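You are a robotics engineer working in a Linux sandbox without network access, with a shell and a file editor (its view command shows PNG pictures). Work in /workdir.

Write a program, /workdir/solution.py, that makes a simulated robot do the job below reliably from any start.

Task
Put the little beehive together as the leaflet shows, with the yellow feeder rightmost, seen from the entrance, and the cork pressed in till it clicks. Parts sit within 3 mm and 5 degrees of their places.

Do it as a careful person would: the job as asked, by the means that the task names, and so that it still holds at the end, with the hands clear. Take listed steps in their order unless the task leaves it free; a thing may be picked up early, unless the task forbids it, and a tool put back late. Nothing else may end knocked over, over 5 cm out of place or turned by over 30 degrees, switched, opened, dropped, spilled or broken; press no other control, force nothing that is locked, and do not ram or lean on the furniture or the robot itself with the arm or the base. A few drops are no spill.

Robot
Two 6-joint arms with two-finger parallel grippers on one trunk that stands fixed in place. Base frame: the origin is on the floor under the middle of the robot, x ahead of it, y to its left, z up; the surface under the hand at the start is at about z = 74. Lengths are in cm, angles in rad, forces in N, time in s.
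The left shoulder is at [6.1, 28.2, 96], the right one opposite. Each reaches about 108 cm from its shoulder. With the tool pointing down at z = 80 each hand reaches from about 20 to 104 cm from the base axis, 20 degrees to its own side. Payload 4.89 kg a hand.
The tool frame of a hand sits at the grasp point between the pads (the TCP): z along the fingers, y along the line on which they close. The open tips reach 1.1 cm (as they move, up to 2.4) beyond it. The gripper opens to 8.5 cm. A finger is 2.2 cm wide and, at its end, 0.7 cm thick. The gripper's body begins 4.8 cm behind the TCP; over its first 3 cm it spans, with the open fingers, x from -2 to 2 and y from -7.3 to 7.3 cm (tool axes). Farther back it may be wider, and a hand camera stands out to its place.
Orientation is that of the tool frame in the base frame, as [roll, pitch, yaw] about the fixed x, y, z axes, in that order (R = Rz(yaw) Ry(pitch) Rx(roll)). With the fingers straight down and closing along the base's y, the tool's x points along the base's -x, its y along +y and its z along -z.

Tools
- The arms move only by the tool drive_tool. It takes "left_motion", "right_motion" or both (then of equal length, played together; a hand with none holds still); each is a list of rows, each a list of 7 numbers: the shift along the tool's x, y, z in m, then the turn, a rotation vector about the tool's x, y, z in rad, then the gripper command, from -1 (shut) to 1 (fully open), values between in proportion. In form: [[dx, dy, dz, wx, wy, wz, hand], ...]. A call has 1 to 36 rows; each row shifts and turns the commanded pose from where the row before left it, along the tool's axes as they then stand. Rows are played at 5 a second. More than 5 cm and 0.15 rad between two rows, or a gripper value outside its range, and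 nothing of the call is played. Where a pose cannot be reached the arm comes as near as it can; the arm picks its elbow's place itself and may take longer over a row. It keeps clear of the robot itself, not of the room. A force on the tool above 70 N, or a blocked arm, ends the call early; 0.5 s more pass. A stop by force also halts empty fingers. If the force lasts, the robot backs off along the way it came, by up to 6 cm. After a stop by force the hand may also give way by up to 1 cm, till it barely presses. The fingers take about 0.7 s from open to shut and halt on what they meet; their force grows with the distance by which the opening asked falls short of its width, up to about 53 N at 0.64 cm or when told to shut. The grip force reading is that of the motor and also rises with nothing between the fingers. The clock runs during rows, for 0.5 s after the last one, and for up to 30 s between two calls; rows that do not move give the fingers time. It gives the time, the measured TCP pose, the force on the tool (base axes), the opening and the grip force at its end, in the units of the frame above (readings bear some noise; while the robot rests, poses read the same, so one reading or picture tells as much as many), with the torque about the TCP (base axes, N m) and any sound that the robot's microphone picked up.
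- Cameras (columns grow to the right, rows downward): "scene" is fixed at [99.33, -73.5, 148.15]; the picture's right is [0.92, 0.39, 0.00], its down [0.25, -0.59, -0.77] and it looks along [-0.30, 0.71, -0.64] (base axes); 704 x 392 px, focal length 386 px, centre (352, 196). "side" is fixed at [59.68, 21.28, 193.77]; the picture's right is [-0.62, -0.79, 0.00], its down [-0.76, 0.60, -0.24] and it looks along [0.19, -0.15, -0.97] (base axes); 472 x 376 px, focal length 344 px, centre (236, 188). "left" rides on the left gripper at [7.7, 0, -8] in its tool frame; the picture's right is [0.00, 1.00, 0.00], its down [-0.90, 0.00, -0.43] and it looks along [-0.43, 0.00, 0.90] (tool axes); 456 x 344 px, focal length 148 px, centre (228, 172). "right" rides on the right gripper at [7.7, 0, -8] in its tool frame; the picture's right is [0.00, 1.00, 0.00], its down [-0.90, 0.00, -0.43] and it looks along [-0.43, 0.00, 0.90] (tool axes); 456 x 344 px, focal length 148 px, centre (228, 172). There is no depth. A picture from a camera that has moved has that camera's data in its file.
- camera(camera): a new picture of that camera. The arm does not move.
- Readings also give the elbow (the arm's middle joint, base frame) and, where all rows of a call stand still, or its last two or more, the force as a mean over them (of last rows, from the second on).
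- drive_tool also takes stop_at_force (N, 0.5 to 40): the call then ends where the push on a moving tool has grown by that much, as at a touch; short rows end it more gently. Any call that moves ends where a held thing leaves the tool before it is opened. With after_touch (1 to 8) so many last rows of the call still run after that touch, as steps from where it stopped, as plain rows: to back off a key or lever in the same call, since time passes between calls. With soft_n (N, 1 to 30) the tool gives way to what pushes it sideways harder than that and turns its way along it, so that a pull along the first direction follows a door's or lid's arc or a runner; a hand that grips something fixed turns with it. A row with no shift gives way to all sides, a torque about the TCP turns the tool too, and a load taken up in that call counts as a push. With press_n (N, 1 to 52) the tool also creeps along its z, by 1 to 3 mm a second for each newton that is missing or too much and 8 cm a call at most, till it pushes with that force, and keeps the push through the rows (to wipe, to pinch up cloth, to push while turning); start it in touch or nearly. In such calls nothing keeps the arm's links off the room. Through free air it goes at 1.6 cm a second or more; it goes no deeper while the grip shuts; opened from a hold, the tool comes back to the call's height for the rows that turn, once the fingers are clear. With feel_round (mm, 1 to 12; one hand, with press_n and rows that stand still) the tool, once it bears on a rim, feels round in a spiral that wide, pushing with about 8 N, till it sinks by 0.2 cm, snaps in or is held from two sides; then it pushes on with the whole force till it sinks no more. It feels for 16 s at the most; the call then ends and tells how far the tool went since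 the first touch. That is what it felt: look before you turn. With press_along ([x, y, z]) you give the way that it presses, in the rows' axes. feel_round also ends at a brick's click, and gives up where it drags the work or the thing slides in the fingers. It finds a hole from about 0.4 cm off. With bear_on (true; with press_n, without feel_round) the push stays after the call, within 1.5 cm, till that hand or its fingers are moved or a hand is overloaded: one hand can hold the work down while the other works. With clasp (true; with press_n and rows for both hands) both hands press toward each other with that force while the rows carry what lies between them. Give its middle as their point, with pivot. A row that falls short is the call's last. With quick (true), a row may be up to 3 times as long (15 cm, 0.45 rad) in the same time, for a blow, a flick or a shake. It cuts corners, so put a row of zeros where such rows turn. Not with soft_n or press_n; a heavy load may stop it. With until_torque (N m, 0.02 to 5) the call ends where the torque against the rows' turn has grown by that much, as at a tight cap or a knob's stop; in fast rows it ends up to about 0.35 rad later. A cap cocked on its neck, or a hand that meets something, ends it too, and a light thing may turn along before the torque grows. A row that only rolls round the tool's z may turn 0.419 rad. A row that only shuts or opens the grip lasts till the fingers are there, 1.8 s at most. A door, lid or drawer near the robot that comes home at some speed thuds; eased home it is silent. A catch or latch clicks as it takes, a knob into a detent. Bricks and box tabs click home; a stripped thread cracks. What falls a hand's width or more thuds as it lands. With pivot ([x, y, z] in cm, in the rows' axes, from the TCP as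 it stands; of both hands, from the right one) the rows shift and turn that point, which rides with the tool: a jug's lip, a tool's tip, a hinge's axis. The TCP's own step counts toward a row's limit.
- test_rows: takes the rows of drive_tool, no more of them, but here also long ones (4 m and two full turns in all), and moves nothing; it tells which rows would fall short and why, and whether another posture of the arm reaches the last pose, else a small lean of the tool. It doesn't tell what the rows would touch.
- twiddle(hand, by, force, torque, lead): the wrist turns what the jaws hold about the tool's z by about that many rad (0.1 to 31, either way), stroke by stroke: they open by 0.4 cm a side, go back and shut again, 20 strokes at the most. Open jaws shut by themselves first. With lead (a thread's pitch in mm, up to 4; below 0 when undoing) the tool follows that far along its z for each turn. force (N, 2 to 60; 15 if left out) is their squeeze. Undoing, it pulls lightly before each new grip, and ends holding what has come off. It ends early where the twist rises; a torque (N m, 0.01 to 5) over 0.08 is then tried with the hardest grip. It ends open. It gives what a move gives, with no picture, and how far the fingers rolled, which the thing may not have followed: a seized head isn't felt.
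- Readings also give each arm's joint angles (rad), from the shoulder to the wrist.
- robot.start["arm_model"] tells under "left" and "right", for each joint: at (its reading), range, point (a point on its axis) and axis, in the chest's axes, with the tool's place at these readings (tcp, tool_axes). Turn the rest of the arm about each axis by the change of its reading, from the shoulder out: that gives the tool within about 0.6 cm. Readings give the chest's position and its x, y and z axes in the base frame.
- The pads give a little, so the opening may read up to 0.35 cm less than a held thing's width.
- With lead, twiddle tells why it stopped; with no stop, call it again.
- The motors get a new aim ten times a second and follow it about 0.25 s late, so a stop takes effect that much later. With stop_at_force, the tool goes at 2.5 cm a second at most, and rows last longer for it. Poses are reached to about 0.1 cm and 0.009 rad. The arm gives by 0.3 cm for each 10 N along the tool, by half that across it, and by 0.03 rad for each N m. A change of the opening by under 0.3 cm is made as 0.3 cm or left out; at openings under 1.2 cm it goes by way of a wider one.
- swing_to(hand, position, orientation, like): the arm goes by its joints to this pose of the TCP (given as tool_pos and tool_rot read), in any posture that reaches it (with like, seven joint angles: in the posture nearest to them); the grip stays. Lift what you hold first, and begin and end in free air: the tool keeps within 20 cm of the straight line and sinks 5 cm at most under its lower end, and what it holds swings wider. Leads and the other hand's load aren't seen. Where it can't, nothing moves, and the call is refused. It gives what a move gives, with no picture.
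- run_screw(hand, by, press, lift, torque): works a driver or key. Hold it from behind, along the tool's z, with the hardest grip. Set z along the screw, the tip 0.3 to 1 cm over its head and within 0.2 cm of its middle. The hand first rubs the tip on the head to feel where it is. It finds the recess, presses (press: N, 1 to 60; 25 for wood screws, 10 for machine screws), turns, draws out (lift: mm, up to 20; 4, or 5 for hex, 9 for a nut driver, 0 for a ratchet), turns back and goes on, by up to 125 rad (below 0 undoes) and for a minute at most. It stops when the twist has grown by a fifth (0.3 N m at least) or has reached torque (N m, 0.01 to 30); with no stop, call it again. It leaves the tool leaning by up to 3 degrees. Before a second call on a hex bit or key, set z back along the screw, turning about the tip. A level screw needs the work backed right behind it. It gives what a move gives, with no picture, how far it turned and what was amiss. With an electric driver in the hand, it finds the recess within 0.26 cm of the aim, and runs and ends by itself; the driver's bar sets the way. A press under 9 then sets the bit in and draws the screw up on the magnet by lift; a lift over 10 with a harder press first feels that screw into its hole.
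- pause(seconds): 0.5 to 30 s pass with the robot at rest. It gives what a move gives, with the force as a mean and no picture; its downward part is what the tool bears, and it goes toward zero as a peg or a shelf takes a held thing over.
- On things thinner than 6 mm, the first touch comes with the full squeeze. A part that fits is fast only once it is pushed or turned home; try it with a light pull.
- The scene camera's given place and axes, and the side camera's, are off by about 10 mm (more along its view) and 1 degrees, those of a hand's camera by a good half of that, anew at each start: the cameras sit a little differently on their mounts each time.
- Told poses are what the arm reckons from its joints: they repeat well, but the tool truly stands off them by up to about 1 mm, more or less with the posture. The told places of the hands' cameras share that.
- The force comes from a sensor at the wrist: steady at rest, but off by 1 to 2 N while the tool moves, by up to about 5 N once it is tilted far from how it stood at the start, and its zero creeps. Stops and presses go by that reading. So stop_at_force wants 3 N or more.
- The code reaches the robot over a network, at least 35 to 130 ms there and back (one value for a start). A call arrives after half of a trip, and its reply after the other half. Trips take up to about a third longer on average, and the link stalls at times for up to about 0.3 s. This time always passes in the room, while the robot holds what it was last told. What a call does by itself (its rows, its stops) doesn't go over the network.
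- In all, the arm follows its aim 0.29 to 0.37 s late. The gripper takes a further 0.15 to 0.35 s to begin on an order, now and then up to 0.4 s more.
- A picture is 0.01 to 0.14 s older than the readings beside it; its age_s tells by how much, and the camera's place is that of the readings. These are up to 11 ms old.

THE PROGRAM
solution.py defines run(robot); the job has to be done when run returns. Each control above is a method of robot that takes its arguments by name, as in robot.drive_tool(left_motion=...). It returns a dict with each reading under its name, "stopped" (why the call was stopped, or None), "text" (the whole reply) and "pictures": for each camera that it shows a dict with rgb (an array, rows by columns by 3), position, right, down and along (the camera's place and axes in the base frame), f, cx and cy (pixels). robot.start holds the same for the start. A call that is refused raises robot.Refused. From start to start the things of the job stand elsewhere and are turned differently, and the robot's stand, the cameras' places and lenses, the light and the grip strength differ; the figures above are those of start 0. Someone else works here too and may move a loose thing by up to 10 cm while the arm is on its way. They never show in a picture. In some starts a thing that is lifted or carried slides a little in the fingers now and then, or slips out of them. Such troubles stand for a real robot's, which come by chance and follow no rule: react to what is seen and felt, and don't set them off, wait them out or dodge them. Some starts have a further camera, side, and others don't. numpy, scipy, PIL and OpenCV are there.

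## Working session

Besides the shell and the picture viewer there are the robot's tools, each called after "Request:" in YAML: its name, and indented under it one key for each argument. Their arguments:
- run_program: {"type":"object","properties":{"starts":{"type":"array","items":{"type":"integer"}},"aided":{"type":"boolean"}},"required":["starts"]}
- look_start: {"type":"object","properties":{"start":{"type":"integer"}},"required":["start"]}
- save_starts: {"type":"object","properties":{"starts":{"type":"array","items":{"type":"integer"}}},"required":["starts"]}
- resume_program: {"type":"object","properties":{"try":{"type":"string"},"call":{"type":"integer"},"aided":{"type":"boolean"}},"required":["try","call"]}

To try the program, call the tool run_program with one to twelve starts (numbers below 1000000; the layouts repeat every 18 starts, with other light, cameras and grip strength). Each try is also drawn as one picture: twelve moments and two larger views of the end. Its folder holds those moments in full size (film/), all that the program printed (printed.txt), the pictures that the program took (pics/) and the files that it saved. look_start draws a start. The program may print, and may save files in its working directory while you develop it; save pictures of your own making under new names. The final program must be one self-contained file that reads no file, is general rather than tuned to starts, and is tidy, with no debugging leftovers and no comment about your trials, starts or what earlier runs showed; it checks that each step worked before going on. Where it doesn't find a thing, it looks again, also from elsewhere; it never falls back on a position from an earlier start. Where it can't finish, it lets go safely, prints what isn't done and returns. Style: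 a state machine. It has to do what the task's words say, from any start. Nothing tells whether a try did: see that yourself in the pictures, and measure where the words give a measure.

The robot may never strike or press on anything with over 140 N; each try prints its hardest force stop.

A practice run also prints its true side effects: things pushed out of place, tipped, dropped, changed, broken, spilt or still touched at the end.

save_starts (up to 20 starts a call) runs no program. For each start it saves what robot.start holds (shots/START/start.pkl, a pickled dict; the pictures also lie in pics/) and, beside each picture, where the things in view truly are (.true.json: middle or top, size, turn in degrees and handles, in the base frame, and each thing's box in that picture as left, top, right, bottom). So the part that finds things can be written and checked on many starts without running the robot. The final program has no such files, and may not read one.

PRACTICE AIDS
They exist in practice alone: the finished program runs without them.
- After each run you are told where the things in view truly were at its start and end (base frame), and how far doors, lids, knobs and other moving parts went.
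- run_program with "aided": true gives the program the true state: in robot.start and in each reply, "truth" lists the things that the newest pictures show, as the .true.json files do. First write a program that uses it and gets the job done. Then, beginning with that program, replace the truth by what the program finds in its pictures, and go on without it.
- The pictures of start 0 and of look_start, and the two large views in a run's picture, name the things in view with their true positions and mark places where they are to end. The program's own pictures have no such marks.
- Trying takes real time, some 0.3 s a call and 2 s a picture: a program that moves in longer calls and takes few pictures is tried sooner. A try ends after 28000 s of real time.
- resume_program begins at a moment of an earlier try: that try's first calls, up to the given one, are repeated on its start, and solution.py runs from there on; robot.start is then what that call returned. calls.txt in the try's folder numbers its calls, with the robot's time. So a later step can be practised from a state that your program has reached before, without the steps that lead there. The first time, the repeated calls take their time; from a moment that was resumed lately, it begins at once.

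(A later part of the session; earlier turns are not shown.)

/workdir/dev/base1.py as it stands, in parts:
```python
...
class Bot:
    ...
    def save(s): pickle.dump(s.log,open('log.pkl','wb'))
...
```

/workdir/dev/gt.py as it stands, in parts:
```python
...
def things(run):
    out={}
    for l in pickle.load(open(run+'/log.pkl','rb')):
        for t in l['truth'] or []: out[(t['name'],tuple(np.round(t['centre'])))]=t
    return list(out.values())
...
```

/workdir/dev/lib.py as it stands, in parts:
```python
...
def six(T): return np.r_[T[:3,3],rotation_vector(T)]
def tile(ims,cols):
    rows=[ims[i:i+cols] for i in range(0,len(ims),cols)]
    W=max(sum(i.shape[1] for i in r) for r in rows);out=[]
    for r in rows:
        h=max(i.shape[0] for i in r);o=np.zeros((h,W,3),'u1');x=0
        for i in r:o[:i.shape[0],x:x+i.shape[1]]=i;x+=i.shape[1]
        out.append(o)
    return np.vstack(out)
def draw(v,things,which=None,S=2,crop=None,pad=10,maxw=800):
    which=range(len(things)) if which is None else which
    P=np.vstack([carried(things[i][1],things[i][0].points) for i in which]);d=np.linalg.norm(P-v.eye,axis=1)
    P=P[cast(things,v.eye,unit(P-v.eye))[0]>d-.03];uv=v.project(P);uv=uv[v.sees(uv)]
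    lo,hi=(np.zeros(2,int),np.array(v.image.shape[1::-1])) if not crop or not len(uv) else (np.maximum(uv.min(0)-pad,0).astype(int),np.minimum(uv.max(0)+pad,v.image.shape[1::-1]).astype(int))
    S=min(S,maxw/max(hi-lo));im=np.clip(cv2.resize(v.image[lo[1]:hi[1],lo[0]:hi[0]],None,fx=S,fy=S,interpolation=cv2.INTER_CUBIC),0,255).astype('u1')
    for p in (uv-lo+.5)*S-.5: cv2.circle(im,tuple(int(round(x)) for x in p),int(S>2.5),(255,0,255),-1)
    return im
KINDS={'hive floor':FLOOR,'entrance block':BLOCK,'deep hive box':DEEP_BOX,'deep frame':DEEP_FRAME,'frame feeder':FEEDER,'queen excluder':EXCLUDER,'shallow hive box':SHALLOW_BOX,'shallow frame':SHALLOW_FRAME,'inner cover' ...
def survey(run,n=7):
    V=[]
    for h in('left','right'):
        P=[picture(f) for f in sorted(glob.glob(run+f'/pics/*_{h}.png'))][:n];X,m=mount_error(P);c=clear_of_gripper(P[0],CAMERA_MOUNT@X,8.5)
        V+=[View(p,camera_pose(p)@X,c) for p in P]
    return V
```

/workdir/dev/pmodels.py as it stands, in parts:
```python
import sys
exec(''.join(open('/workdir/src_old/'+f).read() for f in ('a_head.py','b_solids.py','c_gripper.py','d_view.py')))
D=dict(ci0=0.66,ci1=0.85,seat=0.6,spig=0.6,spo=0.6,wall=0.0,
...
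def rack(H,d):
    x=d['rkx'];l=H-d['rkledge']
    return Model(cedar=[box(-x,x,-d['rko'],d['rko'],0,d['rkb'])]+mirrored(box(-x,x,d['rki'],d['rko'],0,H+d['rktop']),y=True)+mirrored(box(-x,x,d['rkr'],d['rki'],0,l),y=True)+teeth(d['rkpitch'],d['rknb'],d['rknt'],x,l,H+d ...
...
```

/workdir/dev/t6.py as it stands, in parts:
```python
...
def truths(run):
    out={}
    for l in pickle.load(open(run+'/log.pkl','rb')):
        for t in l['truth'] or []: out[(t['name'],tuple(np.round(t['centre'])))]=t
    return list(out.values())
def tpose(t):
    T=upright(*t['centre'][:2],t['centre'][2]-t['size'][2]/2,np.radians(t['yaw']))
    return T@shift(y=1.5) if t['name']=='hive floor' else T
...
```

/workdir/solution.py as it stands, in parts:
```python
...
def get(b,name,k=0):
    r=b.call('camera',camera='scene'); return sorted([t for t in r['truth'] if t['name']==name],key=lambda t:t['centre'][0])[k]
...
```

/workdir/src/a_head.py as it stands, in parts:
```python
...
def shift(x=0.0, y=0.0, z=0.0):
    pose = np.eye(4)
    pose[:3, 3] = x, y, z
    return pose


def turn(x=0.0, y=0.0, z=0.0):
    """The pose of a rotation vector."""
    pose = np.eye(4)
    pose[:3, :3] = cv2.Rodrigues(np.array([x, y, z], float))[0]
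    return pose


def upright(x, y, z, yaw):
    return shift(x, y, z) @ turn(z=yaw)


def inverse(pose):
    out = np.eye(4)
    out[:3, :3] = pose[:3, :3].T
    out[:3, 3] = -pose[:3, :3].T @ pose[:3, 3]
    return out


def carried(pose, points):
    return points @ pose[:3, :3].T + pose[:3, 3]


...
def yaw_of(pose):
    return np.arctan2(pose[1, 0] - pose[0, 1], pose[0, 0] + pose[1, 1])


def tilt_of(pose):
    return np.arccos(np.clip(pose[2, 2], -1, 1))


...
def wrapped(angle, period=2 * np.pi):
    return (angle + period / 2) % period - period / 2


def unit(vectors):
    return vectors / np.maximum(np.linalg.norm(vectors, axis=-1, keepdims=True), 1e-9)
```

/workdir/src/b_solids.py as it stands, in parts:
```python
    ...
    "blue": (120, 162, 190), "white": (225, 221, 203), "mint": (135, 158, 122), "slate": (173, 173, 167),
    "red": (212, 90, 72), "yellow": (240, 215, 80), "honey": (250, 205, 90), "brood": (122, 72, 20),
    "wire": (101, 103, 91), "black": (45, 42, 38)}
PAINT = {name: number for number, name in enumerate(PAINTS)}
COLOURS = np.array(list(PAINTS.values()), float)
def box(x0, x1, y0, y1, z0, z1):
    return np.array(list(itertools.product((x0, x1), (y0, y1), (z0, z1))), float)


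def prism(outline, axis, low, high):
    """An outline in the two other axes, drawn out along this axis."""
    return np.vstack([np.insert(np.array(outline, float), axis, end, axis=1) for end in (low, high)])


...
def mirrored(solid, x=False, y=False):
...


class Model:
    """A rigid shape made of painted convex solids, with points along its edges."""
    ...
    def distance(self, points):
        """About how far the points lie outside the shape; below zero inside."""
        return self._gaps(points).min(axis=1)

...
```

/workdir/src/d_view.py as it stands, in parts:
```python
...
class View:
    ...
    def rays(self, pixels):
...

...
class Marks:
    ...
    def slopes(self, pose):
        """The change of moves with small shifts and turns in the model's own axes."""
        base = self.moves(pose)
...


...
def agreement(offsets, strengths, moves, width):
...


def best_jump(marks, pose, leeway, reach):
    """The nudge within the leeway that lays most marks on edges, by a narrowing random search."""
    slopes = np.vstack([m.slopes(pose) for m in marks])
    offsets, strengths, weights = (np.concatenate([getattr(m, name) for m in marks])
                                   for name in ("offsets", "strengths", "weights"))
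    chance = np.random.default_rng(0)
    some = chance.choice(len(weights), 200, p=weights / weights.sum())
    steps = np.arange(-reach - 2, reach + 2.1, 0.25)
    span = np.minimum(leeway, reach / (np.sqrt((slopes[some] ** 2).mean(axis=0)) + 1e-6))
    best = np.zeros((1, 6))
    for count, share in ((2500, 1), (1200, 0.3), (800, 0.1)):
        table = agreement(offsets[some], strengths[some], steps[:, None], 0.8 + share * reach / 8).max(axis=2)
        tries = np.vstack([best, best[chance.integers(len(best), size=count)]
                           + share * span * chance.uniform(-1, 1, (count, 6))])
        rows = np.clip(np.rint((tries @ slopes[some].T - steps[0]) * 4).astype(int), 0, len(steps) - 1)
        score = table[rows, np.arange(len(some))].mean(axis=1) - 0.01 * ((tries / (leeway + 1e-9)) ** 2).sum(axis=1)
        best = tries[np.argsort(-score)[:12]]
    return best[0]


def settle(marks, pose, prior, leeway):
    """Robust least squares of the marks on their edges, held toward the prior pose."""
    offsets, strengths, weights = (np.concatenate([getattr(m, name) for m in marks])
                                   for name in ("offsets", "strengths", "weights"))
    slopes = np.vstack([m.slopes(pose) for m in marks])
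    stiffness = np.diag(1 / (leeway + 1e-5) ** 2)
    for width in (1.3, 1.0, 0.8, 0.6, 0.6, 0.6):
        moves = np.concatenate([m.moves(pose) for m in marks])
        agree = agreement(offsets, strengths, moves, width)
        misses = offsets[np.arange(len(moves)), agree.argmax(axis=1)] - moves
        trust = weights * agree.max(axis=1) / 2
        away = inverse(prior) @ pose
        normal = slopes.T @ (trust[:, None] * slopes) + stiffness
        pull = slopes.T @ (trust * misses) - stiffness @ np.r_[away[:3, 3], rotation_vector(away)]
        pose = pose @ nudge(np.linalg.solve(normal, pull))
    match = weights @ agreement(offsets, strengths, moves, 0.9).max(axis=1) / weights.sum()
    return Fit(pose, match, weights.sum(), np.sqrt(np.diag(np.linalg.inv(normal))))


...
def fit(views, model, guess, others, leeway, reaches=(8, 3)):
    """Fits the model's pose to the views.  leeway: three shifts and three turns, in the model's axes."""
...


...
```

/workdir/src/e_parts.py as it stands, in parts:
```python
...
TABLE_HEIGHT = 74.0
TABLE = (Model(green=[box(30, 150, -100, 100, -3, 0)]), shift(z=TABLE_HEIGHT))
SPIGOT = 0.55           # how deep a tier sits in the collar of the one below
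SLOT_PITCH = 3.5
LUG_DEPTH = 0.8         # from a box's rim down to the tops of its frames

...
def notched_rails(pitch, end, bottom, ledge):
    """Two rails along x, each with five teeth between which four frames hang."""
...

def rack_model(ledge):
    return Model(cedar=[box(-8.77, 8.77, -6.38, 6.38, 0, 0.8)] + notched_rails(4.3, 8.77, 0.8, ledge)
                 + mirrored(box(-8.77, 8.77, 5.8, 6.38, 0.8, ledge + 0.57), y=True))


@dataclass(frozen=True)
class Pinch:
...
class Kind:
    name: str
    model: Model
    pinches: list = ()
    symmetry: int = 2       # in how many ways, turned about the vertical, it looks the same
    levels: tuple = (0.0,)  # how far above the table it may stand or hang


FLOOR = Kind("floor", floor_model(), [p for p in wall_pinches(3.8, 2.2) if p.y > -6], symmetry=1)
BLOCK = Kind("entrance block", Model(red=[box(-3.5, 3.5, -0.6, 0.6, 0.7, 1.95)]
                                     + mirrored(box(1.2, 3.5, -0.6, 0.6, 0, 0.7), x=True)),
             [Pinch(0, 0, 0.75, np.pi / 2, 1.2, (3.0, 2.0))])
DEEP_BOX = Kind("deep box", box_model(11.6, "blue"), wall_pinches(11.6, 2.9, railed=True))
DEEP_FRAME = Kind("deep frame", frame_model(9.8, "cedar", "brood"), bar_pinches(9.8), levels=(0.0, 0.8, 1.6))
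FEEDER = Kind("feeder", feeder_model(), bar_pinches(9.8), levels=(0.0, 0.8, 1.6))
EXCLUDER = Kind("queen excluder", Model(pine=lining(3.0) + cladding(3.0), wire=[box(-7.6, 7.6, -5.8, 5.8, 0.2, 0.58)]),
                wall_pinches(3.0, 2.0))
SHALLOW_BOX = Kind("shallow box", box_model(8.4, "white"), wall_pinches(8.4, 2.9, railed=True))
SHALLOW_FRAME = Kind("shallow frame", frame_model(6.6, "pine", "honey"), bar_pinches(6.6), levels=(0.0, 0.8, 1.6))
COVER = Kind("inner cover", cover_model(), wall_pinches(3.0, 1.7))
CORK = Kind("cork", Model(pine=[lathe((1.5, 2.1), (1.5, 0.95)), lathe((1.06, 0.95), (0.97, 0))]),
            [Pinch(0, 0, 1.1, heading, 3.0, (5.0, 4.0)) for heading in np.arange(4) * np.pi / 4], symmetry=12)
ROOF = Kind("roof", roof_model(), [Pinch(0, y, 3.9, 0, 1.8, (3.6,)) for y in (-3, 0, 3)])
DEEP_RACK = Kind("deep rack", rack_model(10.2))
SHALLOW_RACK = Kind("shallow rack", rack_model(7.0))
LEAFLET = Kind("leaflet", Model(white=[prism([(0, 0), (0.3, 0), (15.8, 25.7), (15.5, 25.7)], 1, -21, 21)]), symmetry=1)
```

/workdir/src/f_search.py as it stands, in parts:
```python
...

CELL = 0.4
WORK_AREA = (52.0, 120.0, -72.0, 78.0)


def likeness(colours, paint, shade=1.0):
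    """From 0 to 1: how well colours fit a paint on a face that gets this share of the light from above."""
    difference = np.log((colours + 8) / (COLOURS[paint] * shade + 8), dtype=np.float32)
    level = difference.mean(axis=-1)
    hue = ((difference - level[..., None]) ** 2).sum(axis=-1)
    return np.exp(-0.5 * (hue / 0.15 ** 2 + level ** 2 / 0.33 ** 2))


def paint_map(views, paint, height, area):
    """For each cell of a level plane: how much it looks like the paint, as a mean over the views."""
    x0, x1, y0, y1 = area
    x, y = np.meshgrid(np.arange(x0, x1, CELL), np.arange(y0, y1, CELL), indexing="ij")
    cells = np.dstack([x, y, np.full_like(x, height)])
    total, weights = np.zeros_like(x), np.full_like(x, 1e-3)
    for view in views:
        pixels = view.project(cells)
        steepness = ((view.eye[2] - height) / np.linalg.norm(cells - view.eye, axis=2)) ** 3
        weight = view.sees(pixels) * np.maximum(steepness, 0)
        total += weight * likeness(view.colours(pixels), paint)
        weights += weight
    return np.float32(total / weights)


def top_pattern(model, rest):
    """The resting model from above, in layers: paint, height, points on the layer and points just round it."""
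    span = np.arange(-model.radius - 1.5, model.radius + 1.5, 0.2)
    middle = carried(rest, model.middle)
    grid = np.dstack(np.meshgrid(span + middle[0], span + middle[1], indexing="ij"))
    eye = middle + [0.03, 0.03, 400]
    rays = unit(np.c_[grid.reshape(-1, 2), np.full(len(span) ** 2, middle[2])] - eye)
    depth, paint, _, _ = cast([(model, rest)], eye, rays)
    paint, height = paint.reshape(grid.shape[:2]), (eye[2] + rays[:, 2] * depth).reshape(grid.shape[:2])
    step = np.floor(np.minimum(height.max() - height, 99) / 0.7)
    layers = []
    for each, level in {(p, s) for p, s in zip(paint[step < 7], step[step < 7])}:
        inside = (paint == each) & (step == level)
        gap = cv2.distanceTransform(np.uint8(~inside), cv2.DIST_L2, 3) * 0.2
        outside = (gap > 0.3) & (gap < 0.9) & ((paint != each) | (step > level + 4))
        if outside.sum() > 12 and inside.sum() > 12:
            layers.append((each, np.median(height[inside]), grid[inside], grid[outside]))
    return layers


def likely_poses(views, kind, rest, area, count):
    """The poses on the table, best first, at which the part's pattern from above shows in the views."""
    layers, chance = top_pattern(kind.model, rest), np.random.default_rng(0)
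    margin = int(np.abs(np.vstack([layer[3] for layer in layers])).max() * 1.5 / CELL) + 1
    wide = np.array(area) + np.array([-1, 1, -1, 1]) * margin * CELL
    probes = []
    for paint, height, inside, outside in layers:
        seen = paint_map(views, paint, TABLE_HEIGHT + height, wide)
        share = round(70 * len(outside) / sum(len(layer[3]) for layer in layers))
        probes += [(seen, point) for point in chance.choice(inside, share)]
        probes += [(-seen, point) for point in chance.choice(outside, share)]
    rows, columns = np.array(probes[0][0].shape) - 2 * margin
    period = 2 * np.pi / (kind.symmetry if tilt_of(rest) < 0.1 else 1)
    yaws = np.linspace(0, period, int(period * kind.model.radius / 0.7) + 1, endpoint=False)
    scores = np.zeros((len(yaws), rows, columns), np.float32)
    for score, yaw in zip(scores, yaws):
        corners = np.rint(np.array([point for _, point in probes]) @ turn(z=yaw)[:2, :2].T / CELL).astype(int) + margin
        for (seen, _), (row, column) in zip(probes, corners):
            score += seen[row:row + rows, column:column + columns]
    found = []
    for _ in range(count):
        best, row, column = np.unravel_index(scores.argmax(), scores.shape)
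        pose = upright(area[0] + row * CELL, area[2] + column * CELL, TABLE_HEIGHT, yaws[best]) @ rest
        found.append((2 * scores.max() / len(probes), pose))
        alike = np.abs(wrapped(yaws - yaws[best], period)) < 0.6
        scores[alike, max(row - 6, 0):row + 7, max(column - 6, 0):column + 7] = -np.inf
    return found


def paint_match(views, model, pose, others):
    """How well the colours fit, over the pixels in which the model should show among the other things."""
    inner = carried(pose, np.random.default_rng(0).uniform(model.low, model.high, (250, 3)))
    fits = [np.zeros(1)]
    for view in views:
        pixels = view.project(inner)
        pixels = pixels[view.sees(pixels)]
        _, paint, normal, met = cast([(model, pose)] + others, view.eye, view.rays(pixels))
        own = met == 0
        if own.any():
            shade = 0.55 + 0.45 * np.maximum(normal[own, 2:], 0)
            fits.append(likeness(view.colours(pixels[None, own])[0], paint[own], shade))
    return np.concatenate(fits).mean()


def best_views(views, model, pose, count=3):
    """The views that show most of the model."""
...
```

View /workdir/dev/a.png

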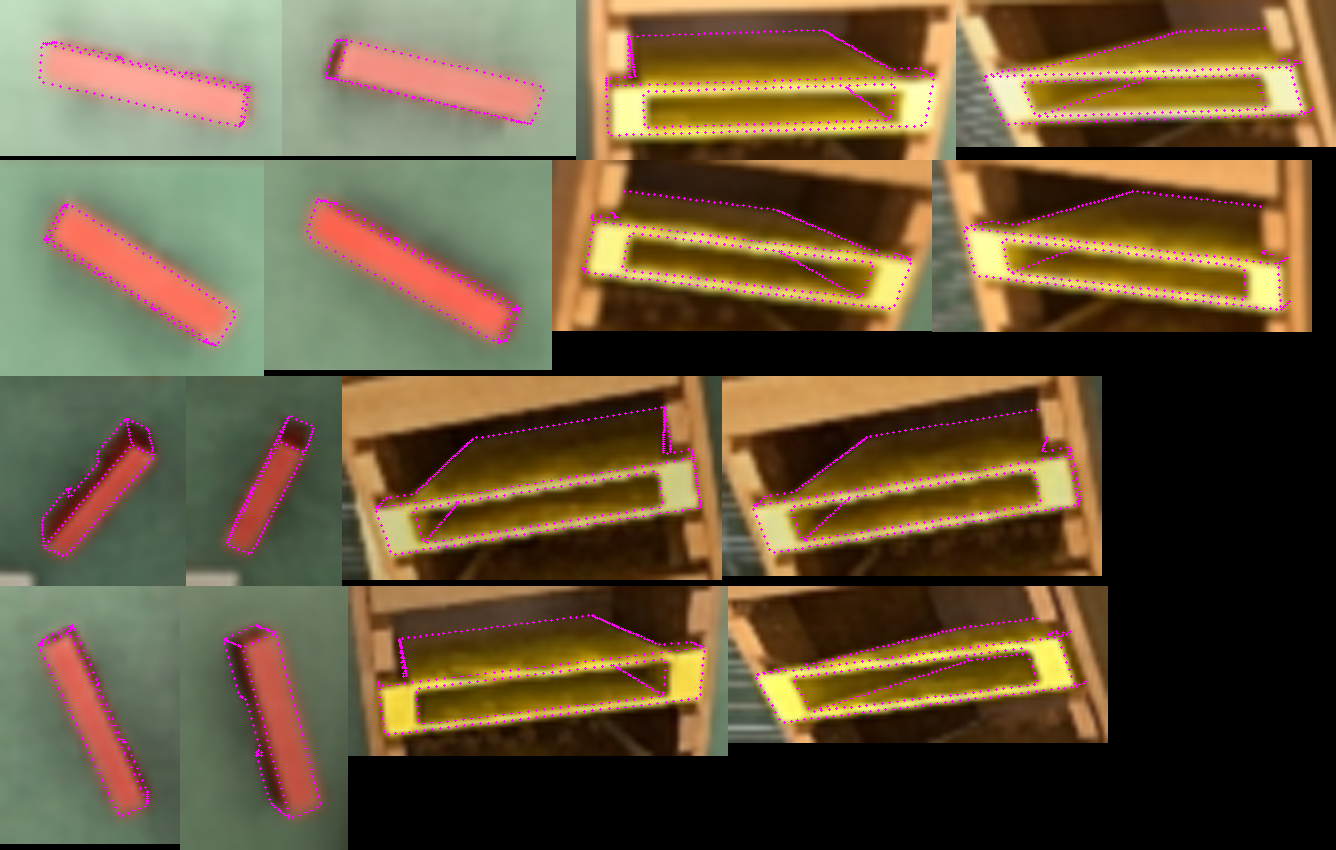

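```bash
cd /workdir/src && python3 - <<'E'
s=open('f_search.py').read()
a=s.index('def likeness');b=s.index('def paint_map')
s=s[:a]+'''def likeness(colours, paint, shade=1.0):
    """From 0 to 1: how well colours fit a paint on a face that gets this share of the light from above."""
    seen, own = np.log(np.maximum(colours, 0) + 15), np.log(np.float32(COLOURS[paint] * shade) + 15)
    level = (seen - own).mean(axis=-1)
    tint = own - own.mean(axis=-1, keepdims=True)
    off = seen - own - level[..., None]
    depth, paler = np.linalg.norm(tint, axis=-1), (off * unit(tint)).sum(axis=-1)
    misfit = ((level / 0.33) ** 2 + (paler / (0.1 + 0.2 * depth)) ** 2
              + ((off ** 2).sum(axis=-1) - paler ** 2) / (0.09 + 0.06 * depth) ** 2)
    return 1 / (1 + misfit / 4) ** 2


'''+s[b:]
s=s.replace('''def likely_poses(views, kind, rest, area, count):
    """The poses on the table, best first, at which the part's pattern from above shows in the views."""
    layers, chance = top_pattern(kind.model, rest), np.random.default_rng(0)''','''def likely_poses(views, kind, rest, area, count):
    """Scores and poses on the table, best first, at which the part's pattern from above shows in the views."""
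    layers, chance = top_pattern(kind.looks, rest), np.random.default_rng(0)''')
s+='''

def clearance(a, b, far=1.5):
    """The gap between two (model, pose) pairs, at most far; below zero where they overlap."""
    gap = far
    if np.linalg.norm(carried(a[1], a[0].middle) - carried(b[1], b[0].middle)) < a[0].radius + b[0].radius + far:
        for (model, pose), (other, other_pose) in ((a, b), (b, a)):
            points = carried(inverse(other_pose) @ pose, model.points)
            points = points[((points > other.low - far) & (points < other.high + far)).all(axis=1)]
            if len(points):
                gap = min(gap, other.distance(points).min())
    return gap


# ---------------------------------------------------------------------------------------- scene

@dataclass(eq=False)
class Thing:
    kind: Kind
    pose: np.ndarray

    @property
    def solid(self):
        return self.kind.model, self.pose


def same_place(kind, a, b, near):
    turned = wrapped(yaw_of(inverse(a) @ b), 2 * np.pi / kind.symmetry)
    return np.linalg.norm(a[:3, 3] - b[:3, 3]) < near and abs(turned) < 0.4 and tilt_of(inverse(a) @ b) < 0.4


class Scene:
    """What is known to stand on the table."""

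    def __init__(self):
        self.things = []

    def all(self, *kinds):
        return [thing for thing in self.things if thing.kind in kinds]

    def solids(self, *left_out):
        return [thing.solid for thing in self.things if thing not in left_out] + [TABLE]

    def rack_slots(self, kind):
        return [rack.pose @ shift(4.3 * slot, 0, 1.6) for rack in self.all(RACK_OF.get(kind))
                for slot in (-1.5, -0.5, 0.5, 1.5)]

    def sightings(self, views, kind, area, count, others):
        """Scores and poses, best first, at which the views show a part of this kind among the other solids."""
        likely = [each for level in kind.levels for each in likely_poses(views, kind, shift(z=level), area, count + 3)]
        guesses = self.rack_slots(kind)
        wanted = len(guesses) + 2 * count + 3
        for _, pose in sorted(likely, key=lambda each: -each[0]):
            if len(guesses) < wanted and not any(same_place(kind, pose, other, 2) for other in guesses):
                guesses.append(pose)
        leeway = (0.8, 0.8, 0.8, 0.08, 0.04, 0.1) if len(kind.levels) > 1 else (0.8, 0.8, 0.3, 0.01, 0.01, 0.1)
        found = []
        for guess in guesses:
            near = best_views(views, kind.looks, guess)
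            result = fit(near, kind.looks, guess, others, leeway)
            if result.match > 0.4 and all(clearance((kind.model, result.pose), other) > -0.45 for other in others):
                found.append((result.match + 0.7 * paint_match(near, kind.looks, result.pose, others), result.pose))
        return sorted(found, key=lambda each: -each[0])

    def discover(self, views, kind, count):
        """Adds things of this kind until there are so many, as far as the views show them."""
        missing = count - len(self.all(kind))
        for score, pose in self.sightings(views, kind, WORK_AREA, missing, self.solids()) if missing else ():
            print("   ", kind.name, round(score, 2), len(self.all(kind)) < count and all(clearance((kind.model, pose), twin.solid) > -0.4 for twin in self.all(kind)), end="")
            if (score > LEAST_SCORE and len(self.all(kind)) < count
                    and all(clearance((kind.model, pose), twin.solid) > -0.4 for twin in self.all(kind))):
                self.things.append(Thing(kind, pose))
'''
s=s.replace('CELL = 0.4\n','CELL = 0.4\nLEAST_SCORE = 0.7\n')
open('f_search.py','w').write(s)
s=open('e_parts.py').read()
s=s.replace('''    levels: tuple = (0.0,)  # how far above the table it may stand or hang
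''','''    levels: tuple = (0.0,)  # how far above the table it may stand or hang
    looks: Model = None     # what is looked for, where that isn't the model itself

    def __post_init__(self):
        self.looks = self.looks or self.model
''')
s=s.replace('''def rack_model(ledge):
    return Model(cedar=[box(-8.77, 8.77, -6.38, 6.38, 0, 0.8)] + notched_rails(4.3, 8.77, 0.8, ledge)
                 + mirrored(box(-8.77, 8.77, 5.8, 6.38, 0.8, ledge + 0.57), y=True))
''','''def rack_model(ledge, hanging=()):
    solids = [box(-8.77, 8.77, -6.38, 6.38, 0, 0.8)] + notched_rails(RACK_PITCH, 8.77, 0.8, ledge)
    solids += mirrored(box(-8.77, 8.77, 5.8, 6.38, 0.8, ledge + 0.57), y=True)
    return Model(cedar=solids + [box(x - 0.9, x + 0.9, -5.7, 5.7, ledge, ledge + 1.2) for x in hanging],
                 brood=[box(x - 0.8, x + 0.8, -4.7, 4.7, 1.6, ledge) for x in hanging])


def leaflet_model(height):
    back = height * 0.6
    return Model(white=[prism([(0, 0), (0.3, 0), (back + 0.3, height), (back, height)], 1, -21, 21)])
''')
s=s.replace('SLOT_PITCH = 3.5\n','SLOTS = np.array([-1.5, -0.5, 0.5, 1.5])\nSLOT_PITCH, RACK_PITCH = 3.5, 4.3\n')
s=s.replace('rack_model(10.2))','rack_model(10.2), looks=rack_model(10.2, RACK_PITCH * SLOTS))')
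s=s[:s.index('LEAFLET =')]+'''LEAFLET = Kind("leaflet", leaflet_model(26), symmetry=1, looks=leaflet_model(4.8))
RACK_OF = {DEEP_FRAME: DEEP_RACK, FEEDER: DEEP_RACK, SHALLOW_FRAME: SHALLOW_RACK}
INVENTORY = {LEAFLET: 1, ROOF: 1, DEEP_BOX: 1, SHALLOW_BOX: 1, EXCLUDER: 1, COVER: 1, FLOOR: 1, DEEP_RACK: 1,
             SHALLOW_RACK: 1, FEEDER: 1, DEEP_FRAME: 3, SHALLOW_FRAME: 4, BLOCK: 1, CORK: 1}
'''
open('e_parts.py','w').write(s)
s=open('f_search.py').read()
s=s.replace('''shift(4.3 * slot, 0, 1.6) for rack in self.all(RACK_OF.get(kind))
                for slot in (-1.5, -0.5, 0.5, 1.5)]''','''shift(x, 0, 1.6) for rack in self.all(RACK_OF.get(kind)) for x in RACK_PITCH * SLOTS]''')
open('f_search.py','w').write(s)
s=open('b_solids.py').read().replace('"yellow": (240, 215, 80)','"yellow": (245, 228, 95)').replace('"red": (212, 90, 72)','"red": (222, 98, 80)')
open('b_solids.py','w').write(s)
E
cd ../dev; cat > t8.py <<'E'
from t6 import *
import io,contextlib,re
for run in sorted(glob.glob('../runs/006_*'))[int(sys.argv[1])::int(sys.argv[2])]:
    V=survey(run);V=[v for i,v in enumerate(V) if i%7 not in(2,5)];T=truths(run);t0=time.time();S=Scene();out=[]
    for k,n in INVENTORY.items():
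        b=io.StringIO()
        with contextlib.redirect_stdout(b): S.discover(V,k,n)
        sc=re.findall(r'(\d\.\d+) (True|False)',b.getvalue())
        tr=[tpose(t) for t in T if KINDS[t['name']] is k]
        e=[min([np.linalg.norm((t.pose-q)[:3,3])+(abs(wrapped(yaw_of(t.pose)-yaw_of(q),2*np.pi/k.symmetry))>.1 and k is not CORK)*9 for q in tr]) for t in S.all(k)] if tr else []
        out.append(f"{k.name[:2]}{k.name.split()[-1][:2]} "+'/'.join(a for a,c in sc if c=='True')+'|'+''.join([a for a,c in sc if c!='True'][:1])+(' MISSING' if len(S.all(k))<n else '')+(f' ERR{max(e):.1f}' if e and max(e)>.45 else ''))
    print(run[-2:],round(time.time()-t0),', '.join(out),[(t.pose[:2,3].round(0).tolist(),round(np.degrees(yaw_of(t.pose)))) for t in S.all(LEAFLET)],flush=True)
    pickle.dump([(t.kind.name,t.pose) for t in S.things],open(run+'/scene.pkl','wb'))
    Image.fromarray(tile([draw(V[i],S.solids(),range(len(S.things)),S=1.5) for i in(2,3,6,8)],2)).save(run+'/found.png')
E
export OMP_NUM_THREADS=1 OPENBLAS_NUM_THREADS=1; python3 t8.py 0 2 > g0.txt 2>&1 & python3 t8.py 1 2 > g1.txt 2>&1; wait; cat g0.txt g1.txt
```

```text
19 17 lele | MISSING, roro 1.54|1.11, debo 1.15|, shbo 1.1|0.77, quex 1.27|0.76, inco 1.28|0.87, flfl 1.41|1.23, dera 1.17|0.93, shra 1.05|0.81, fefe 0.92|0.73 ERR0.6, defr 1.33/1.23/1.2|1.16 ERR1.7, shfr 1.34/1.27/1.19/1.19|1.16, enbl 1.53|0.9, coco 1.51|0.64 []
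21 17 lele | MISSING, roro 1.45|1.08, debo 1.24|, shbo 1.19|0.8, quex 1.32|0.83, inco 1.24|0.89, flfl 1.36|1.17, dera 1.18|0.92, shra 1.14|0.83, fefe 0.94|0.74, defr 1.36/1.27/1.19|0.84, shfr 1.4/1.35/1.33/1.31|0.96, enbl 1.49|0.9, coco 1.43| []
23 17 lele 0.97|0.91, roro 1.54|1.21, debo 1.18|0.78, shbo 1.19|0.76, quex 1.24|0.86, inco 1.35|, flfl 1.41|1.24, dera 1.24|0.94, shra 1.07|0.69, fefe 0.99|0.83, defr 1.43/1.35/1.09|0.9, shfr 1.49/1.27/1.19/1.12|1.1 ERR2.7, enbl 1.33|0.93, coco 1.49| [([110.0, -21.0], -1)]
25 16 lele | MISSING, roro 1.56|1.17, debo 1.21|0.82, shbo 1.21|0.78, quex 1.23|0.82, inco 1.28|0.88, flfl 1.44|1.25, dera 1.22|0.94, shra 1.18|0.83, fefe 0.91|0.76, defr 1.37/1.31/1.29|1.2, shfr 1.36/1.22/1.19/1.1|0.89, enbl 1.51|0.85, coco 1.5| []
28 16 lele | MISSING, roro 1.51|1.08, debo 1.07|, shbo 1.14|, quex 1.24|0.81, inco 1.2|0.91, flfl 1.4|1.2, dera 1.03|0.82, shra 1.14|0.81, fefe 0.7|0.65, defr 1.17/1.13/0.9|0.82 ERR0.6, shfr 1.36/1.31/1.27/1.26|0.92, enbl 1.24|0.85, coco 1.37|0.71 []
32 16 lele | MISSING, roro 1.55|1.09, debo 1.22|0.84, shbo 1.12|0.74, quex 1.29|0.81, inco 1.31|0.85, flfl 1.4|1.24, dera 1.18|0.89, shra 1.16|0.89, fefe 0.88|0.72, defr 1.31/1.3/1.29|1.1, shfr 1.32/1.32/1.31/1.29|1.27, enbl 1.51|1.03, coco 1.51| []
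20 17 lele | MISSING, roro 1.51|1.1, debo 1.21|, shbo 1.06|0.75, quex 1.25|0.87, inco 1.22|0.91, flfl 1.44|1.27, dera 1.17|0.94, shra | MISSING, fefe 0.89|0.8, defr 1.31/1.25/1.12|0.98, shfr 1.33/1.08/0.95/0.93|0.94 ERR1.0, enbl 1.43|0.86, coco 1.44| []
22 16 lele | MISSING, roro 1.47|1.07, debo 1.27|0.8, shbo 1.04|0.73, quex 1.31|0.89, inco 1.29|0.92, flfl | MISSING, dera 1.29|0.89, shra 0.9|0.65, fefe 1.0|0.81, defr 1.43/1.28/1.25|0.72, shfr 1.31/1.24/1.13/1.09|, enbl 1.49|0.81, coco 1.3|0.64 []
24 16 lele 0.88|0.88, roro 1.52|1.14, debo 1.21|0.82, shbo 1.05|0.67, quex 1.31|0.82, inco 1.31|0.96, flfl 1.41|1.18, dera 1.19|0.96, shra 0.92|0.73, fefe 0.99|0.82, defr 1.37/1.25/1.24|0.68, shfr 1.34/1.32/1.27/1.23|1.1, enbl 1.48|0.82, coco 1.45|0.62 [([110.0, -15.0], 0)]
27 16 lele | MISSING, roro 1.38|0.93, debo 1.18|, shbo 1.09|, quex 1.19|0.71, inco 1.21|, flfl 1.38|1.19, dera 1.24|0.93, shra 0.96|, fefe 0.98|0.87, defr 1.3/1.21/1.21|1.13, shfr 1.3/1.2/1.18/1.18|1.07, enbl 1.42|0.93, coco 1.36|0.87 []
29 16 lele 0.97|0.94, roro 1.46|1.04, debo 1.17|0.76, shbo 1.01|, quex 1.22|0.87, inco 1.3|0.95, flfl 1.44|1.25, dera 1.15|0.89, shra 1.07|, fefe 0.89|0.82, defr 1.38/1.28/1.16|1.09, shfr 1.3/1.3/1.3/1.19|1.15, enbl 1.46|0.8, coco 1.35| [([109.0, -4.0], 0)]
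33 16 lele 0.84|, roro 1.5|1.09, debo 1.12|, shbo 0.92|, quex 1.24|0.81, inco 1.24|0.86, flfl 1.27|1.06, dera 1.17|0.92, shra 0.91|0.73, fefe 0.96|0.74, defr 1.35/1.23/1.16|0.88, shfr 1.34/1.24/1.24/1.17|1.12, enbl 1.48|0.83, coco 1.54| [([112.0, -13.0], 0)]
```

```bash
cd /workdir/dev; python3 - <<'E'
from PIL import Image
W=Image.new('RGB',(1368,1032))
for k,(r,b) in enumerate((('19',(0,0)),('20',(684,516)),('22',(684,0)),('23',(0,516)))):
    W.paste(Image.open(f'../runs/006_start{r}/found.png').crop((b[0],b[1],b[0]+684,b[1]+516)),(k%2*684,k//2*516))
W.save('a.png')
E
```

```text
(no output)
```

View /workdir/dev/a.png

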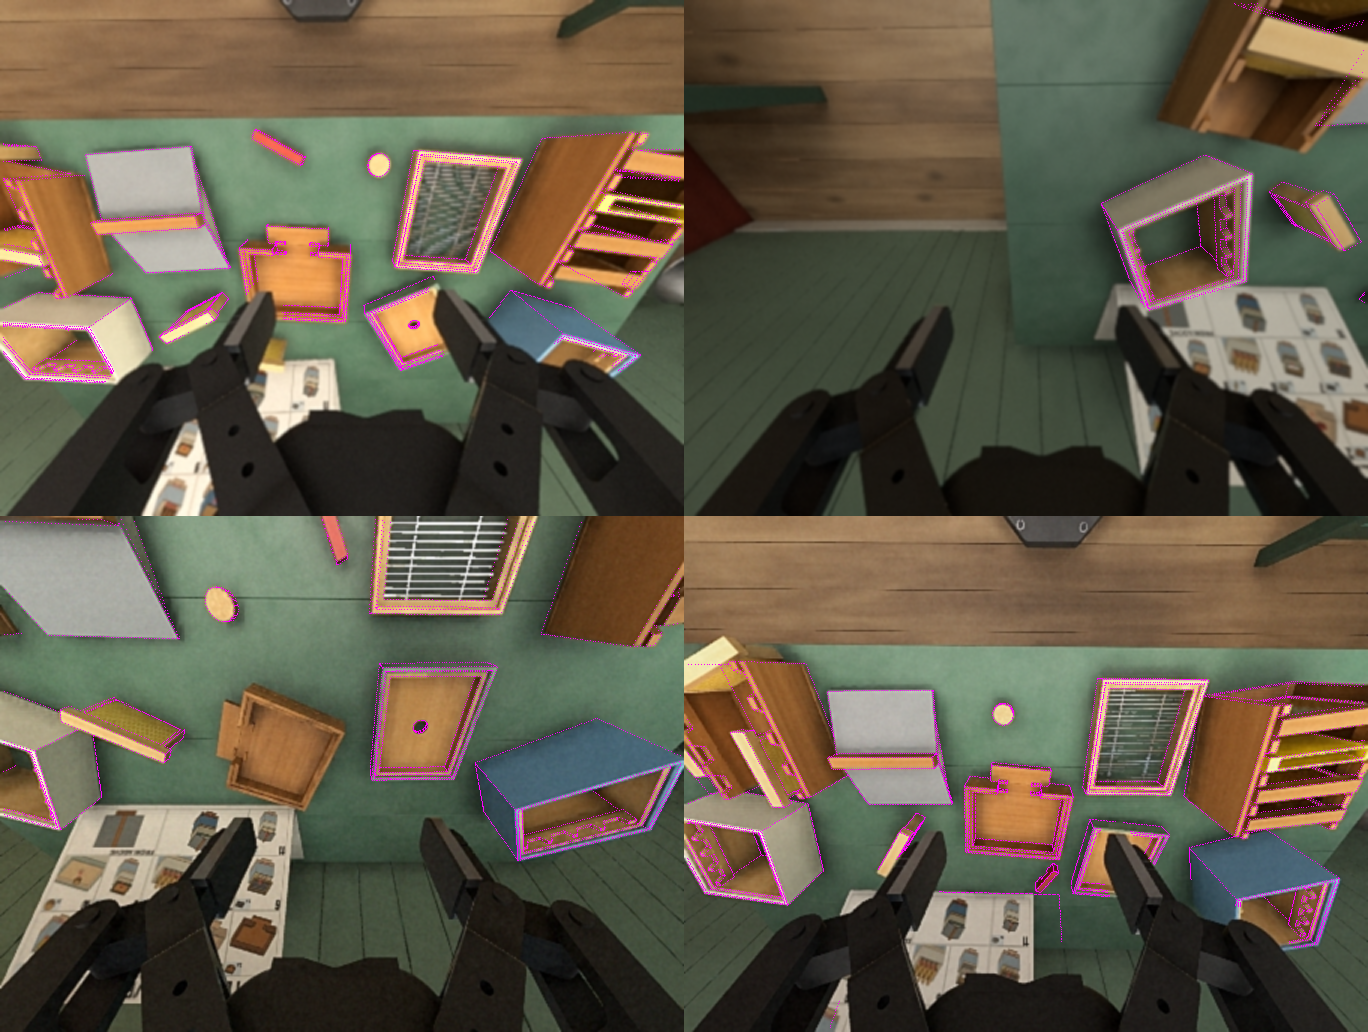

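```bash
cd /workdir/src && python3 - <<'E'
s=open('f_search.py').read()
a=s.index('def paint_map');b=s.index('def top_pattern')
s=s[:a]+'''@functools.lru_cache(maxsize=48)
def painted(view, paint):
    """For each pixel: its likeness to the paint times its weight, and the weight; steep rays count most."""
    pixels = np.indices(view.clear.shape[::-1]).T.reshape(-1, 2)
    weight = view.clear * np.maximum(-view.rays(pixels)[:, 2], 0).reshape(view.clear.shape) ** 3
    return np.float32(np.dstack([weight * likeness(view.image, paint), weight]))


def paint_map(views, paint, height, area):
    """For each cell of a level plane: how much it looks like the paint, as a mean over the views."""
    x0, x1, y0, y1 = area
    total = 0
    for view in views:
        lens = np.c_[np.diag([view.focal, view.focal, 1])[:, :2], np.r_[view.centre, 1]]
        plane = np.c_[[0, CELL, 0], [CELL, 0, 0], np.array([x0, y0, height]) - view.eye]
        total = total + cv2.warpPerspective(painted(view, paint), lens @ view.pose[:3, :3].T @ plane,
                                            (round((y1 - y0) / CELL), round((x1 - x0) / CELL)),
                                            flags=cv2.INTER_LINEAR | cv2.WARP_INVERSE_MAP)
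    return total[..., 0] / (total[..., 1] + 0.01)


'''+s[b:]
s=s.replace('(level / 0.33)','(level / 0.42)')
s=s.replace('''    for each, level in {(p, s) for p, s in zip(paint[step < 7], step[step < 7])}:''','''    for each, level in sorted(set(zip(paint[height > -1], step[height > -1]))):''')
s=s.replace("        if outside.sum() > 12 and inside.sum() > 12:\n","        if outside.sum() > 8 and inside.sum() > 12:\n")
a=s.index('def likely_poses');b=s.index('def paint_match')
s=s[:a]+'''def likely_poses(views, kind, look, rest, area, count):
    """Scores and poses on the table, best first, at which the look's pattern from above shows in the views."""
    layers, chance = top_pattern(look, rest), np.random.default_rng(0)
    margin = int(np.linalg.norm(np.vstack([layer[3] for layer in layers]), axis=1).max() / CELL) + 2
    wide = np.array(area) + np.array([-1, 1, -1, 1]) * margin * CELL
    probes = []
    for paint, height, inside, outside in layers:
        seen = paint_map(views, paint, TABLE_HEIGHT + height, wide)
        share = round(80 * len(outside) / sum(len(layer[3]) for layer in layers) + 0.2)
        for signed, points in ((seen, inside), (-seen, outside)):
            probes += [(signed, point) for point in chance.choice(points, share)]
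    rows, columns = np.array(probes[0][0].shape) - 2 * margin
    period = 2 * np.pi / (kind.symmetry if tilt_of(rest) < 0.1 else 1)
    yaws = np.linspace(0, period, int(period * min(look.radius, 13) / 0.7) + 1, endpoint=False)
    scores = np.zeros((len(yaws), rows, columns), np.float32)
    for score, yaw in zip(scores, yaws):
        corners = np.rint(np.array([point for _, point in probes]) @ turn(z=yaw)[:2, :2].T / CELL).astype(int) + margin
        for (seen, _), (row, column) in zip(probes, corners):
            score += seen[row:row + rows, column:column + columns]
    found = []
    for _ in range(count):
        best, row, column = np.unravel_index(scores.argmax(), scores.shape)
        pose = upright(area[0] + row * CELL, area[2] + column * CELL, TABLE_HEIGHT, yaws[best]) @ rest
        found.append((2 * scores[best, row, column] / len(probes), look, pose))
        alike = np.abs(wrapped(yaws - yaws[best], period)) < 0.6
        scores[alike, max(row - 6, 0):row + 7, max(column - 6, 0):column + 7] = -np.inf
    return found


'''+s[b:]
a=s.index('        likely = [each');b=s.index('    def discover')
s=s[:a]+'''        likely = [each for look in kind.looks for level in kind.levels
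                  for each in likely_poses(views, kind, look, shift(z=level), area, 25)]
        guesses = [(kind.model, pose) for pose in self.rack_slots(kind)]
        wanted = len(guesses) + 2 * count + 3 * len(kind.looks) + len(kind.levels)
        for _, look, pose in sorted(likely, key=lambda each: -each[0]):
            if (len(guesses) < wanted and not any(look is seen and same_place(kind, pose, at, 2) for seen, at in guesses)
                    and not crowds(kind, pose, others)):
                guesses.append((look, pose))
        leeway = (0.8, 0.8, 0.8, 0.08, 0.04, 0.1) if len(kind.levels) > 1 else (0.8, 0.8, 0.3, 0.01, 0.01, 0.1)
        found = []
        for look, guess in guesses:
            near = best_views(views, look, guess)
            result = fit(near, look, guess, others, leeway)
            if result.match > 0.35 and not overlaps(kind, result.pose, others):
                found.append((result.match + 0.7 * paint_match(near, look, result.pose, others), result.pose))
        return sorted(found, key=lambda each: -each[0])

'''+s[b:]
s=s.replace('''def same_place(''','''def overlaps(kind, pose, solids):
    return any(clearance((kind.model, pose), solid) < -0.35 for solid in solids)


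def crowds(kind, pose, solids):
    """Whether the part's middle would be where something else stands; only frames may be in a rack."""
    middle = carried(pose, kind.model.middle)
    for model, place in solids:
        x, y, _ = carried(inverse(place), middle)
        holder = model is TABLE[0] or kind in RACK_OF and model is RACK_OF[kind].model
        if not holder and model.low[0] < x < model.high[0] and model.low[1] < y < model.high[1]:
            return True
    return False


def same_place(''')
open('f_search.py','w').write(s)
s=open('e_parts.py').read()
s=s.replace('''    looks: Model = None     # what is looked for, where that isn't the model itself

    def __post_init__(self):
        self.looks = self.looks or self.model
''','''    loaded: Model = None    # how a rack looks with its frames

    @property
    def looks(self):
        return [self.model] + [self.loaded] * bool(self.loaded)
''')
s=s.replace('def rack_model(ledge, hanging=()):','def rack_model(ledge, **frames):')
s=s.replace('''    return Model(cedar=solids + [box(x - 0.9, x + 0.9, -5.7, 5.7, ledge, ledge + 1.2) for x in hanging],
                 brood=[box(x - 0.8, x + 0.8, -4.7, 4.7, 1.6, ledge) for x in hanging])
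''','''    painted = {"cedar": solids}
    for part, (half, low, high) in {"bar": (5.7, ledge, ledge + 1.2), "comb": (4.7, 1.6, ledge)}.items():
        if part in frames:
            painted.setdefault(frames[part], []).extend(box(x - 0.9, x + 0.9, -half, half, low, high)
                                                        for x in RACK_PITCH * SLOTS)
    return Model(**painted)
''')
s=s.replace('looks=rack_model(10.2, RACK_PITCH * SLOTS))','loaded=rack_model(10.2, bar="cedar", comb="brood"))').replace('rack_model(7.0))','rack_model(7.0), loaded=rack_model(7.0, bar="pine", comb="honey"))')
a=s.index('def leaflet_model');b=s.index('@dataclass(frozen=True)')
s=s[:a]+s[b:]
s=s.replace('leaflet_model(26), symmetry=1, looks=leaflet_model(4.8))','Model(paper=[prism([(0, 0), (0.3, 0), (15.8, 25.7), (15.5, 25.7)], 1, -21, 21)]), symmetry=1)')
s=s.replace('''EXCLUDER: 1, COVER: 1, FLOOR: 1, DEEP_RACK: 1,
             SHALLOW_RACK: 1,''','''EXCLUDER: 1, COVER: 1, FLOOR: 1, DEEP_RACK: 1,
             SHALLOW_RACK: 1,''')
open('e_parts.py','w').write(s)
s=open('b_solids.py').read().replace('"black": (45, 42, 38)','"paper": (190, 183, 168), "black": (45, 42, 38)')
open('b_solids.py','w').write(s)
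E
cd ../dev;export OMP_NUM_THREADS=1 OPENBLAS_NUM_THREADS=1; python3 t8.py 0 2 > g0.txt 2>&1 & python3 t8.py 1 2 > g1.txt 2>&1; wait; cat g0.txt g1.txt
```

```text
19 13 lele 0.87|0.86, roro 1.56|1.14, debo 1.18|0.77, shbo 1.14|0.78, quex 1.29|0.77, inco 1.3|0.97, flfl 1.43|1.25, dera 1.15|1.03, shra 1.08|0.77, fefe 0.93|0.73, defr 1.34/1.21/1.18|0.74 ERR0.5, shfr 1.37/1.29/1.28/1.21|1.1, enbl 1.54|0.91, coco 1.52| [([108.0, -10.0], 3)]
21 13 lele 0.97|, roro 1.46|1.09, debo 1.26|0.81, shbo 1.22|0.83, quex 1.34|0.85, inco 1.27|0.93, flfl 1.38|1.2, dera 1.16|1.03, shra 1.18|0.85, fefe 0.96|0.77, defr 1.39/1.29/1.23|0.86, shfr 1.4/1.37/1.35/1.34|1.33, enbl 1.5|0.91, coco 1.47| [([111.0, -11.0], -2)]
23 13 lele 0.85|, roro 1.56|1.18, debo 1.2|0.85, shbo 1.22|0.8, quex 1.27|0.89, inco 1.36|0.98, flfl 1.44|1.27, dera 1.21|1.02, shra 1.11|0.83, fefe 1.01|0.85, defr 1.44/1.38/1.12|1.12, shfr 1.5/1.28/1.26/1.2|1.13 ERR2.7, enbl 1.38|0.95, coco 1.5| [([111.0, -26.0], -1)]
25 13 lele | MISSING, roro 1.57|1.19, debo 1.23|0.86, shbo 1.24|0.81, quex 1.25|0.84, inco 1.3|0.91, flfl 1.46|1.27, dera 1.21|1.06, shra 1.2|0.86, fefe 0.93|0.79, defr 1.4/1.33/1.31|0.77, shfr 1.38/1.26/1.2/1.11|1.04, enbl 1.52|0.93, coco 1.51| []
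28 13 lele | MISSING, roro 1.54|1.11, debo 1.1|, shbo 1.17|0.77, quex 1.27|0.87, inco 1.22|0.93, flfl 1.42|1.22, dera 1.01|0.9, shra 1.17|1.0, fefe 0.73|0.67, defr 1.17/1.0/0.98| ERR1.0, shfr 1.38/1.32/1.29/1.28|0.94, enbl 1.27|0.77, coco 1.41| []
32 14 lele | MISSING, roro 1.56|1.16, debo 1.24|0.85, shbo 1.15|0.8, quex 1.31|0.87, inco 1.33|0.97, flfl 1.42|0.92, dera 1.15|0.95, shra 1.2|0.83, fefe 0.89|0.74, defr 1.33/1.33/1.32|0.78, shfr 1.33/1.33/1.31/1.29|1.1, enbl 1.53|1.04, coco 1.52| []
20 13 lele 0.98|0.92, roro 1.53|1.12, debo 1.24|0.86, shbo 1.09|0.77, quex 1.27|0.89, inco 1.25|0.95, flfl 1.46|1.29, dera 1.14|0.98, shra 1.1|1.02, fefe 0.91|0.84, defr 1.32/1.28/1.16|0.72, shfr 1.37/1.34/1.24/1.21| ERR0.7, enbl 1.45|0.87, coco 1.45| [([111.0, -10.0], -2)]
22 13 lele 0.6| MISSING, roro 1.5|1.08, debo 1.29|0.82, shbo 1.06|0.67, quex 1.34|0.94, inco 1.32|0.97, flfl 1.26|1.11, dera 1.28|1.08, shra 1.01|0.95, fefe 1.01|0.83, defr 1.45/1.3/1.28|0.71, shfr 1.34/1.25/1.18/1.12|1.08, enbl 1.51|0.82, coco 1.34| []
24 13 lele | MISSING, roro 1.53|1.11, debo 1.22|0.85, shbo 1.08|0.71, quex 1.33|0.89, inco 1.32|0.97, flfl 1.42|1.2, dera 1.17|0.96, shra 0.96|0.89, fefe 1.0|0.84, defr 1.4/1.28/1.27|0.97, shfr 1.35/1.33/1.28/1.25|1.11, enbl 1.5|0.85, coco 1.47| []
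27 13 lele | MISSING, roro 1.39|0.94, debo 1.21|0.83, shbo 1.13|, quex 1.21|0.79, inco 1.23|0.93, flfl 1.4|1.21, dera 1.22|1.09, shra 1.1|0.99, fefe 0.99|0.9, defr 1.32/1.24/1.24|1.17, shfr 1.31/1.31/1.23/1.2|1.2, enbl 1.44|0.9, coco 1.38| []
29 14 lele 1.04|0.92, roro 1.49|1.16, debo 1.2|0.8, shbo 1.04|0.66, quex 1.24|0.89, inco 1.32|0.98, flfl 1.45|1.27, dera 1.15|0.94, shra 1.1|, fefe 0.9|0.84, defr 1.39/1.32/1.19|1.1, shfr 1.31/1.31/1.31/1.31|1.22, enbl 1.49|0.82, coco 1.37|1.11 [([109.0, -7.0], -1)]
33 14 lele 0.84|, roro 1.51|1.1, debo 1.14|, shbo 0.94|0.64, quex 1.27|0.88, inco 1.26|0.94, flfl 1.3|1.08, dera 1.15|0.83, shra 0.95|0.83, fefe 0.97|0.76, defr 1.36/1.26/1.2|0.66, shfr 1.35/1.29/1.25/1.25|1.18, enbl 1.49|0.84, coco 1.55|0.71 [([111.0, -13.0], 0)]
```

```bash
cd /workdir/src && python3 - <<'E'
s=open('d_view.py').read()
s=s.replace('''def best_jump(''','''def balanced(weights, slopes):
    """Shares in which the short edges that fix one way across the table count as much as the long ones."""
    grip = weights[:, None] * np.abs(slopes[:, :2])
    shares = (grip / (grip.sum(axis=0) + 0.1 * grip.sum())).sum(axis=1) + 1e-9
    return shares / shares.sum()


def best_jump(''')
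s=s.replace("p=weights / weights.sum())","p=balanced(weights, slopes))")
s=s.replace("match = weights @ agreement(offsets, strengths, moves, 0.9).max(axis=1) / weights.sum()","match = balanced(weights, slopes) @ agreement(offsets, strengths, moves, 0.9).max(axis=1)")
open('d_view.py','w').write(s)
E
cd ../dev; cat > t9.py <<'E'
from t6 import *
ims=[]
for r in ('29','20','25','24'):
    run='../runs/006_start'+r;V=survey(run);T=upright(109.5,-10,74,0)
    C=likely_poses(V,LEAFLET,LEAFLET.model,np.eye(4),WORK_AREA,3);print([(round(s,2),p[:2,3].round(1).tolist(),round(np.degrees(yaw_of(p)))) for s,_,p in C])
    T=C[0][2];B=best_views(V,LEAFLET.model,T,4);f=fit(B,LEAFLET.model,T,[TABLE],(3,4,.5,.01,.1,.1),(20,8,3));print(six(f.pose),f.match)
    ims.append(draw(B[0],[(LEAFLET.model,f.pose)],S=2,crop=1,pad=25,maxw=600))
Image.fromarray(tile(ims,2)).save('a.png')
E
python3 t9.py
```

```text
[(np.float32(0.26), [108.4, -0.8], 0), (np.float32(0.25), [108.4, -6.8], 0), (np.float32(0.25), [75.6, 0.0], -178)]
[108.531  -0.385  74.42    0.018  -0.059   0.021] 0.32189047935398396
[(np.float32(0.24), [110.8, -9.2], -3), (np.float32(0.22), [112.4, -16.4], 178), (np.float32(0.22), [115.6, -23.2], -166)]
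[110.777  -5.645  74.496   0.     -0.048  -0.027] 0.4302200436096477
[(np.float32(0.23), [108.4, -26.8], -157), (np.float32(0.23), [108.8, 4.0], -95), (np.float32(0.23), [77.6, -16.0], 120)]
[108.688 -27.125  73.588  -0.003  -0.008  -2.828] 0.15001967350219553
[(np.float32(0.26), [76.8, -25.2], 102), (np.float32(0.25), [75.6, -29.2], 89), (np.float32(0.25), [114.4, -20.8], 172)]
[ 77.57  -23.964  74.164   0.008   0.002   1.734] 0.2582114147374205
```

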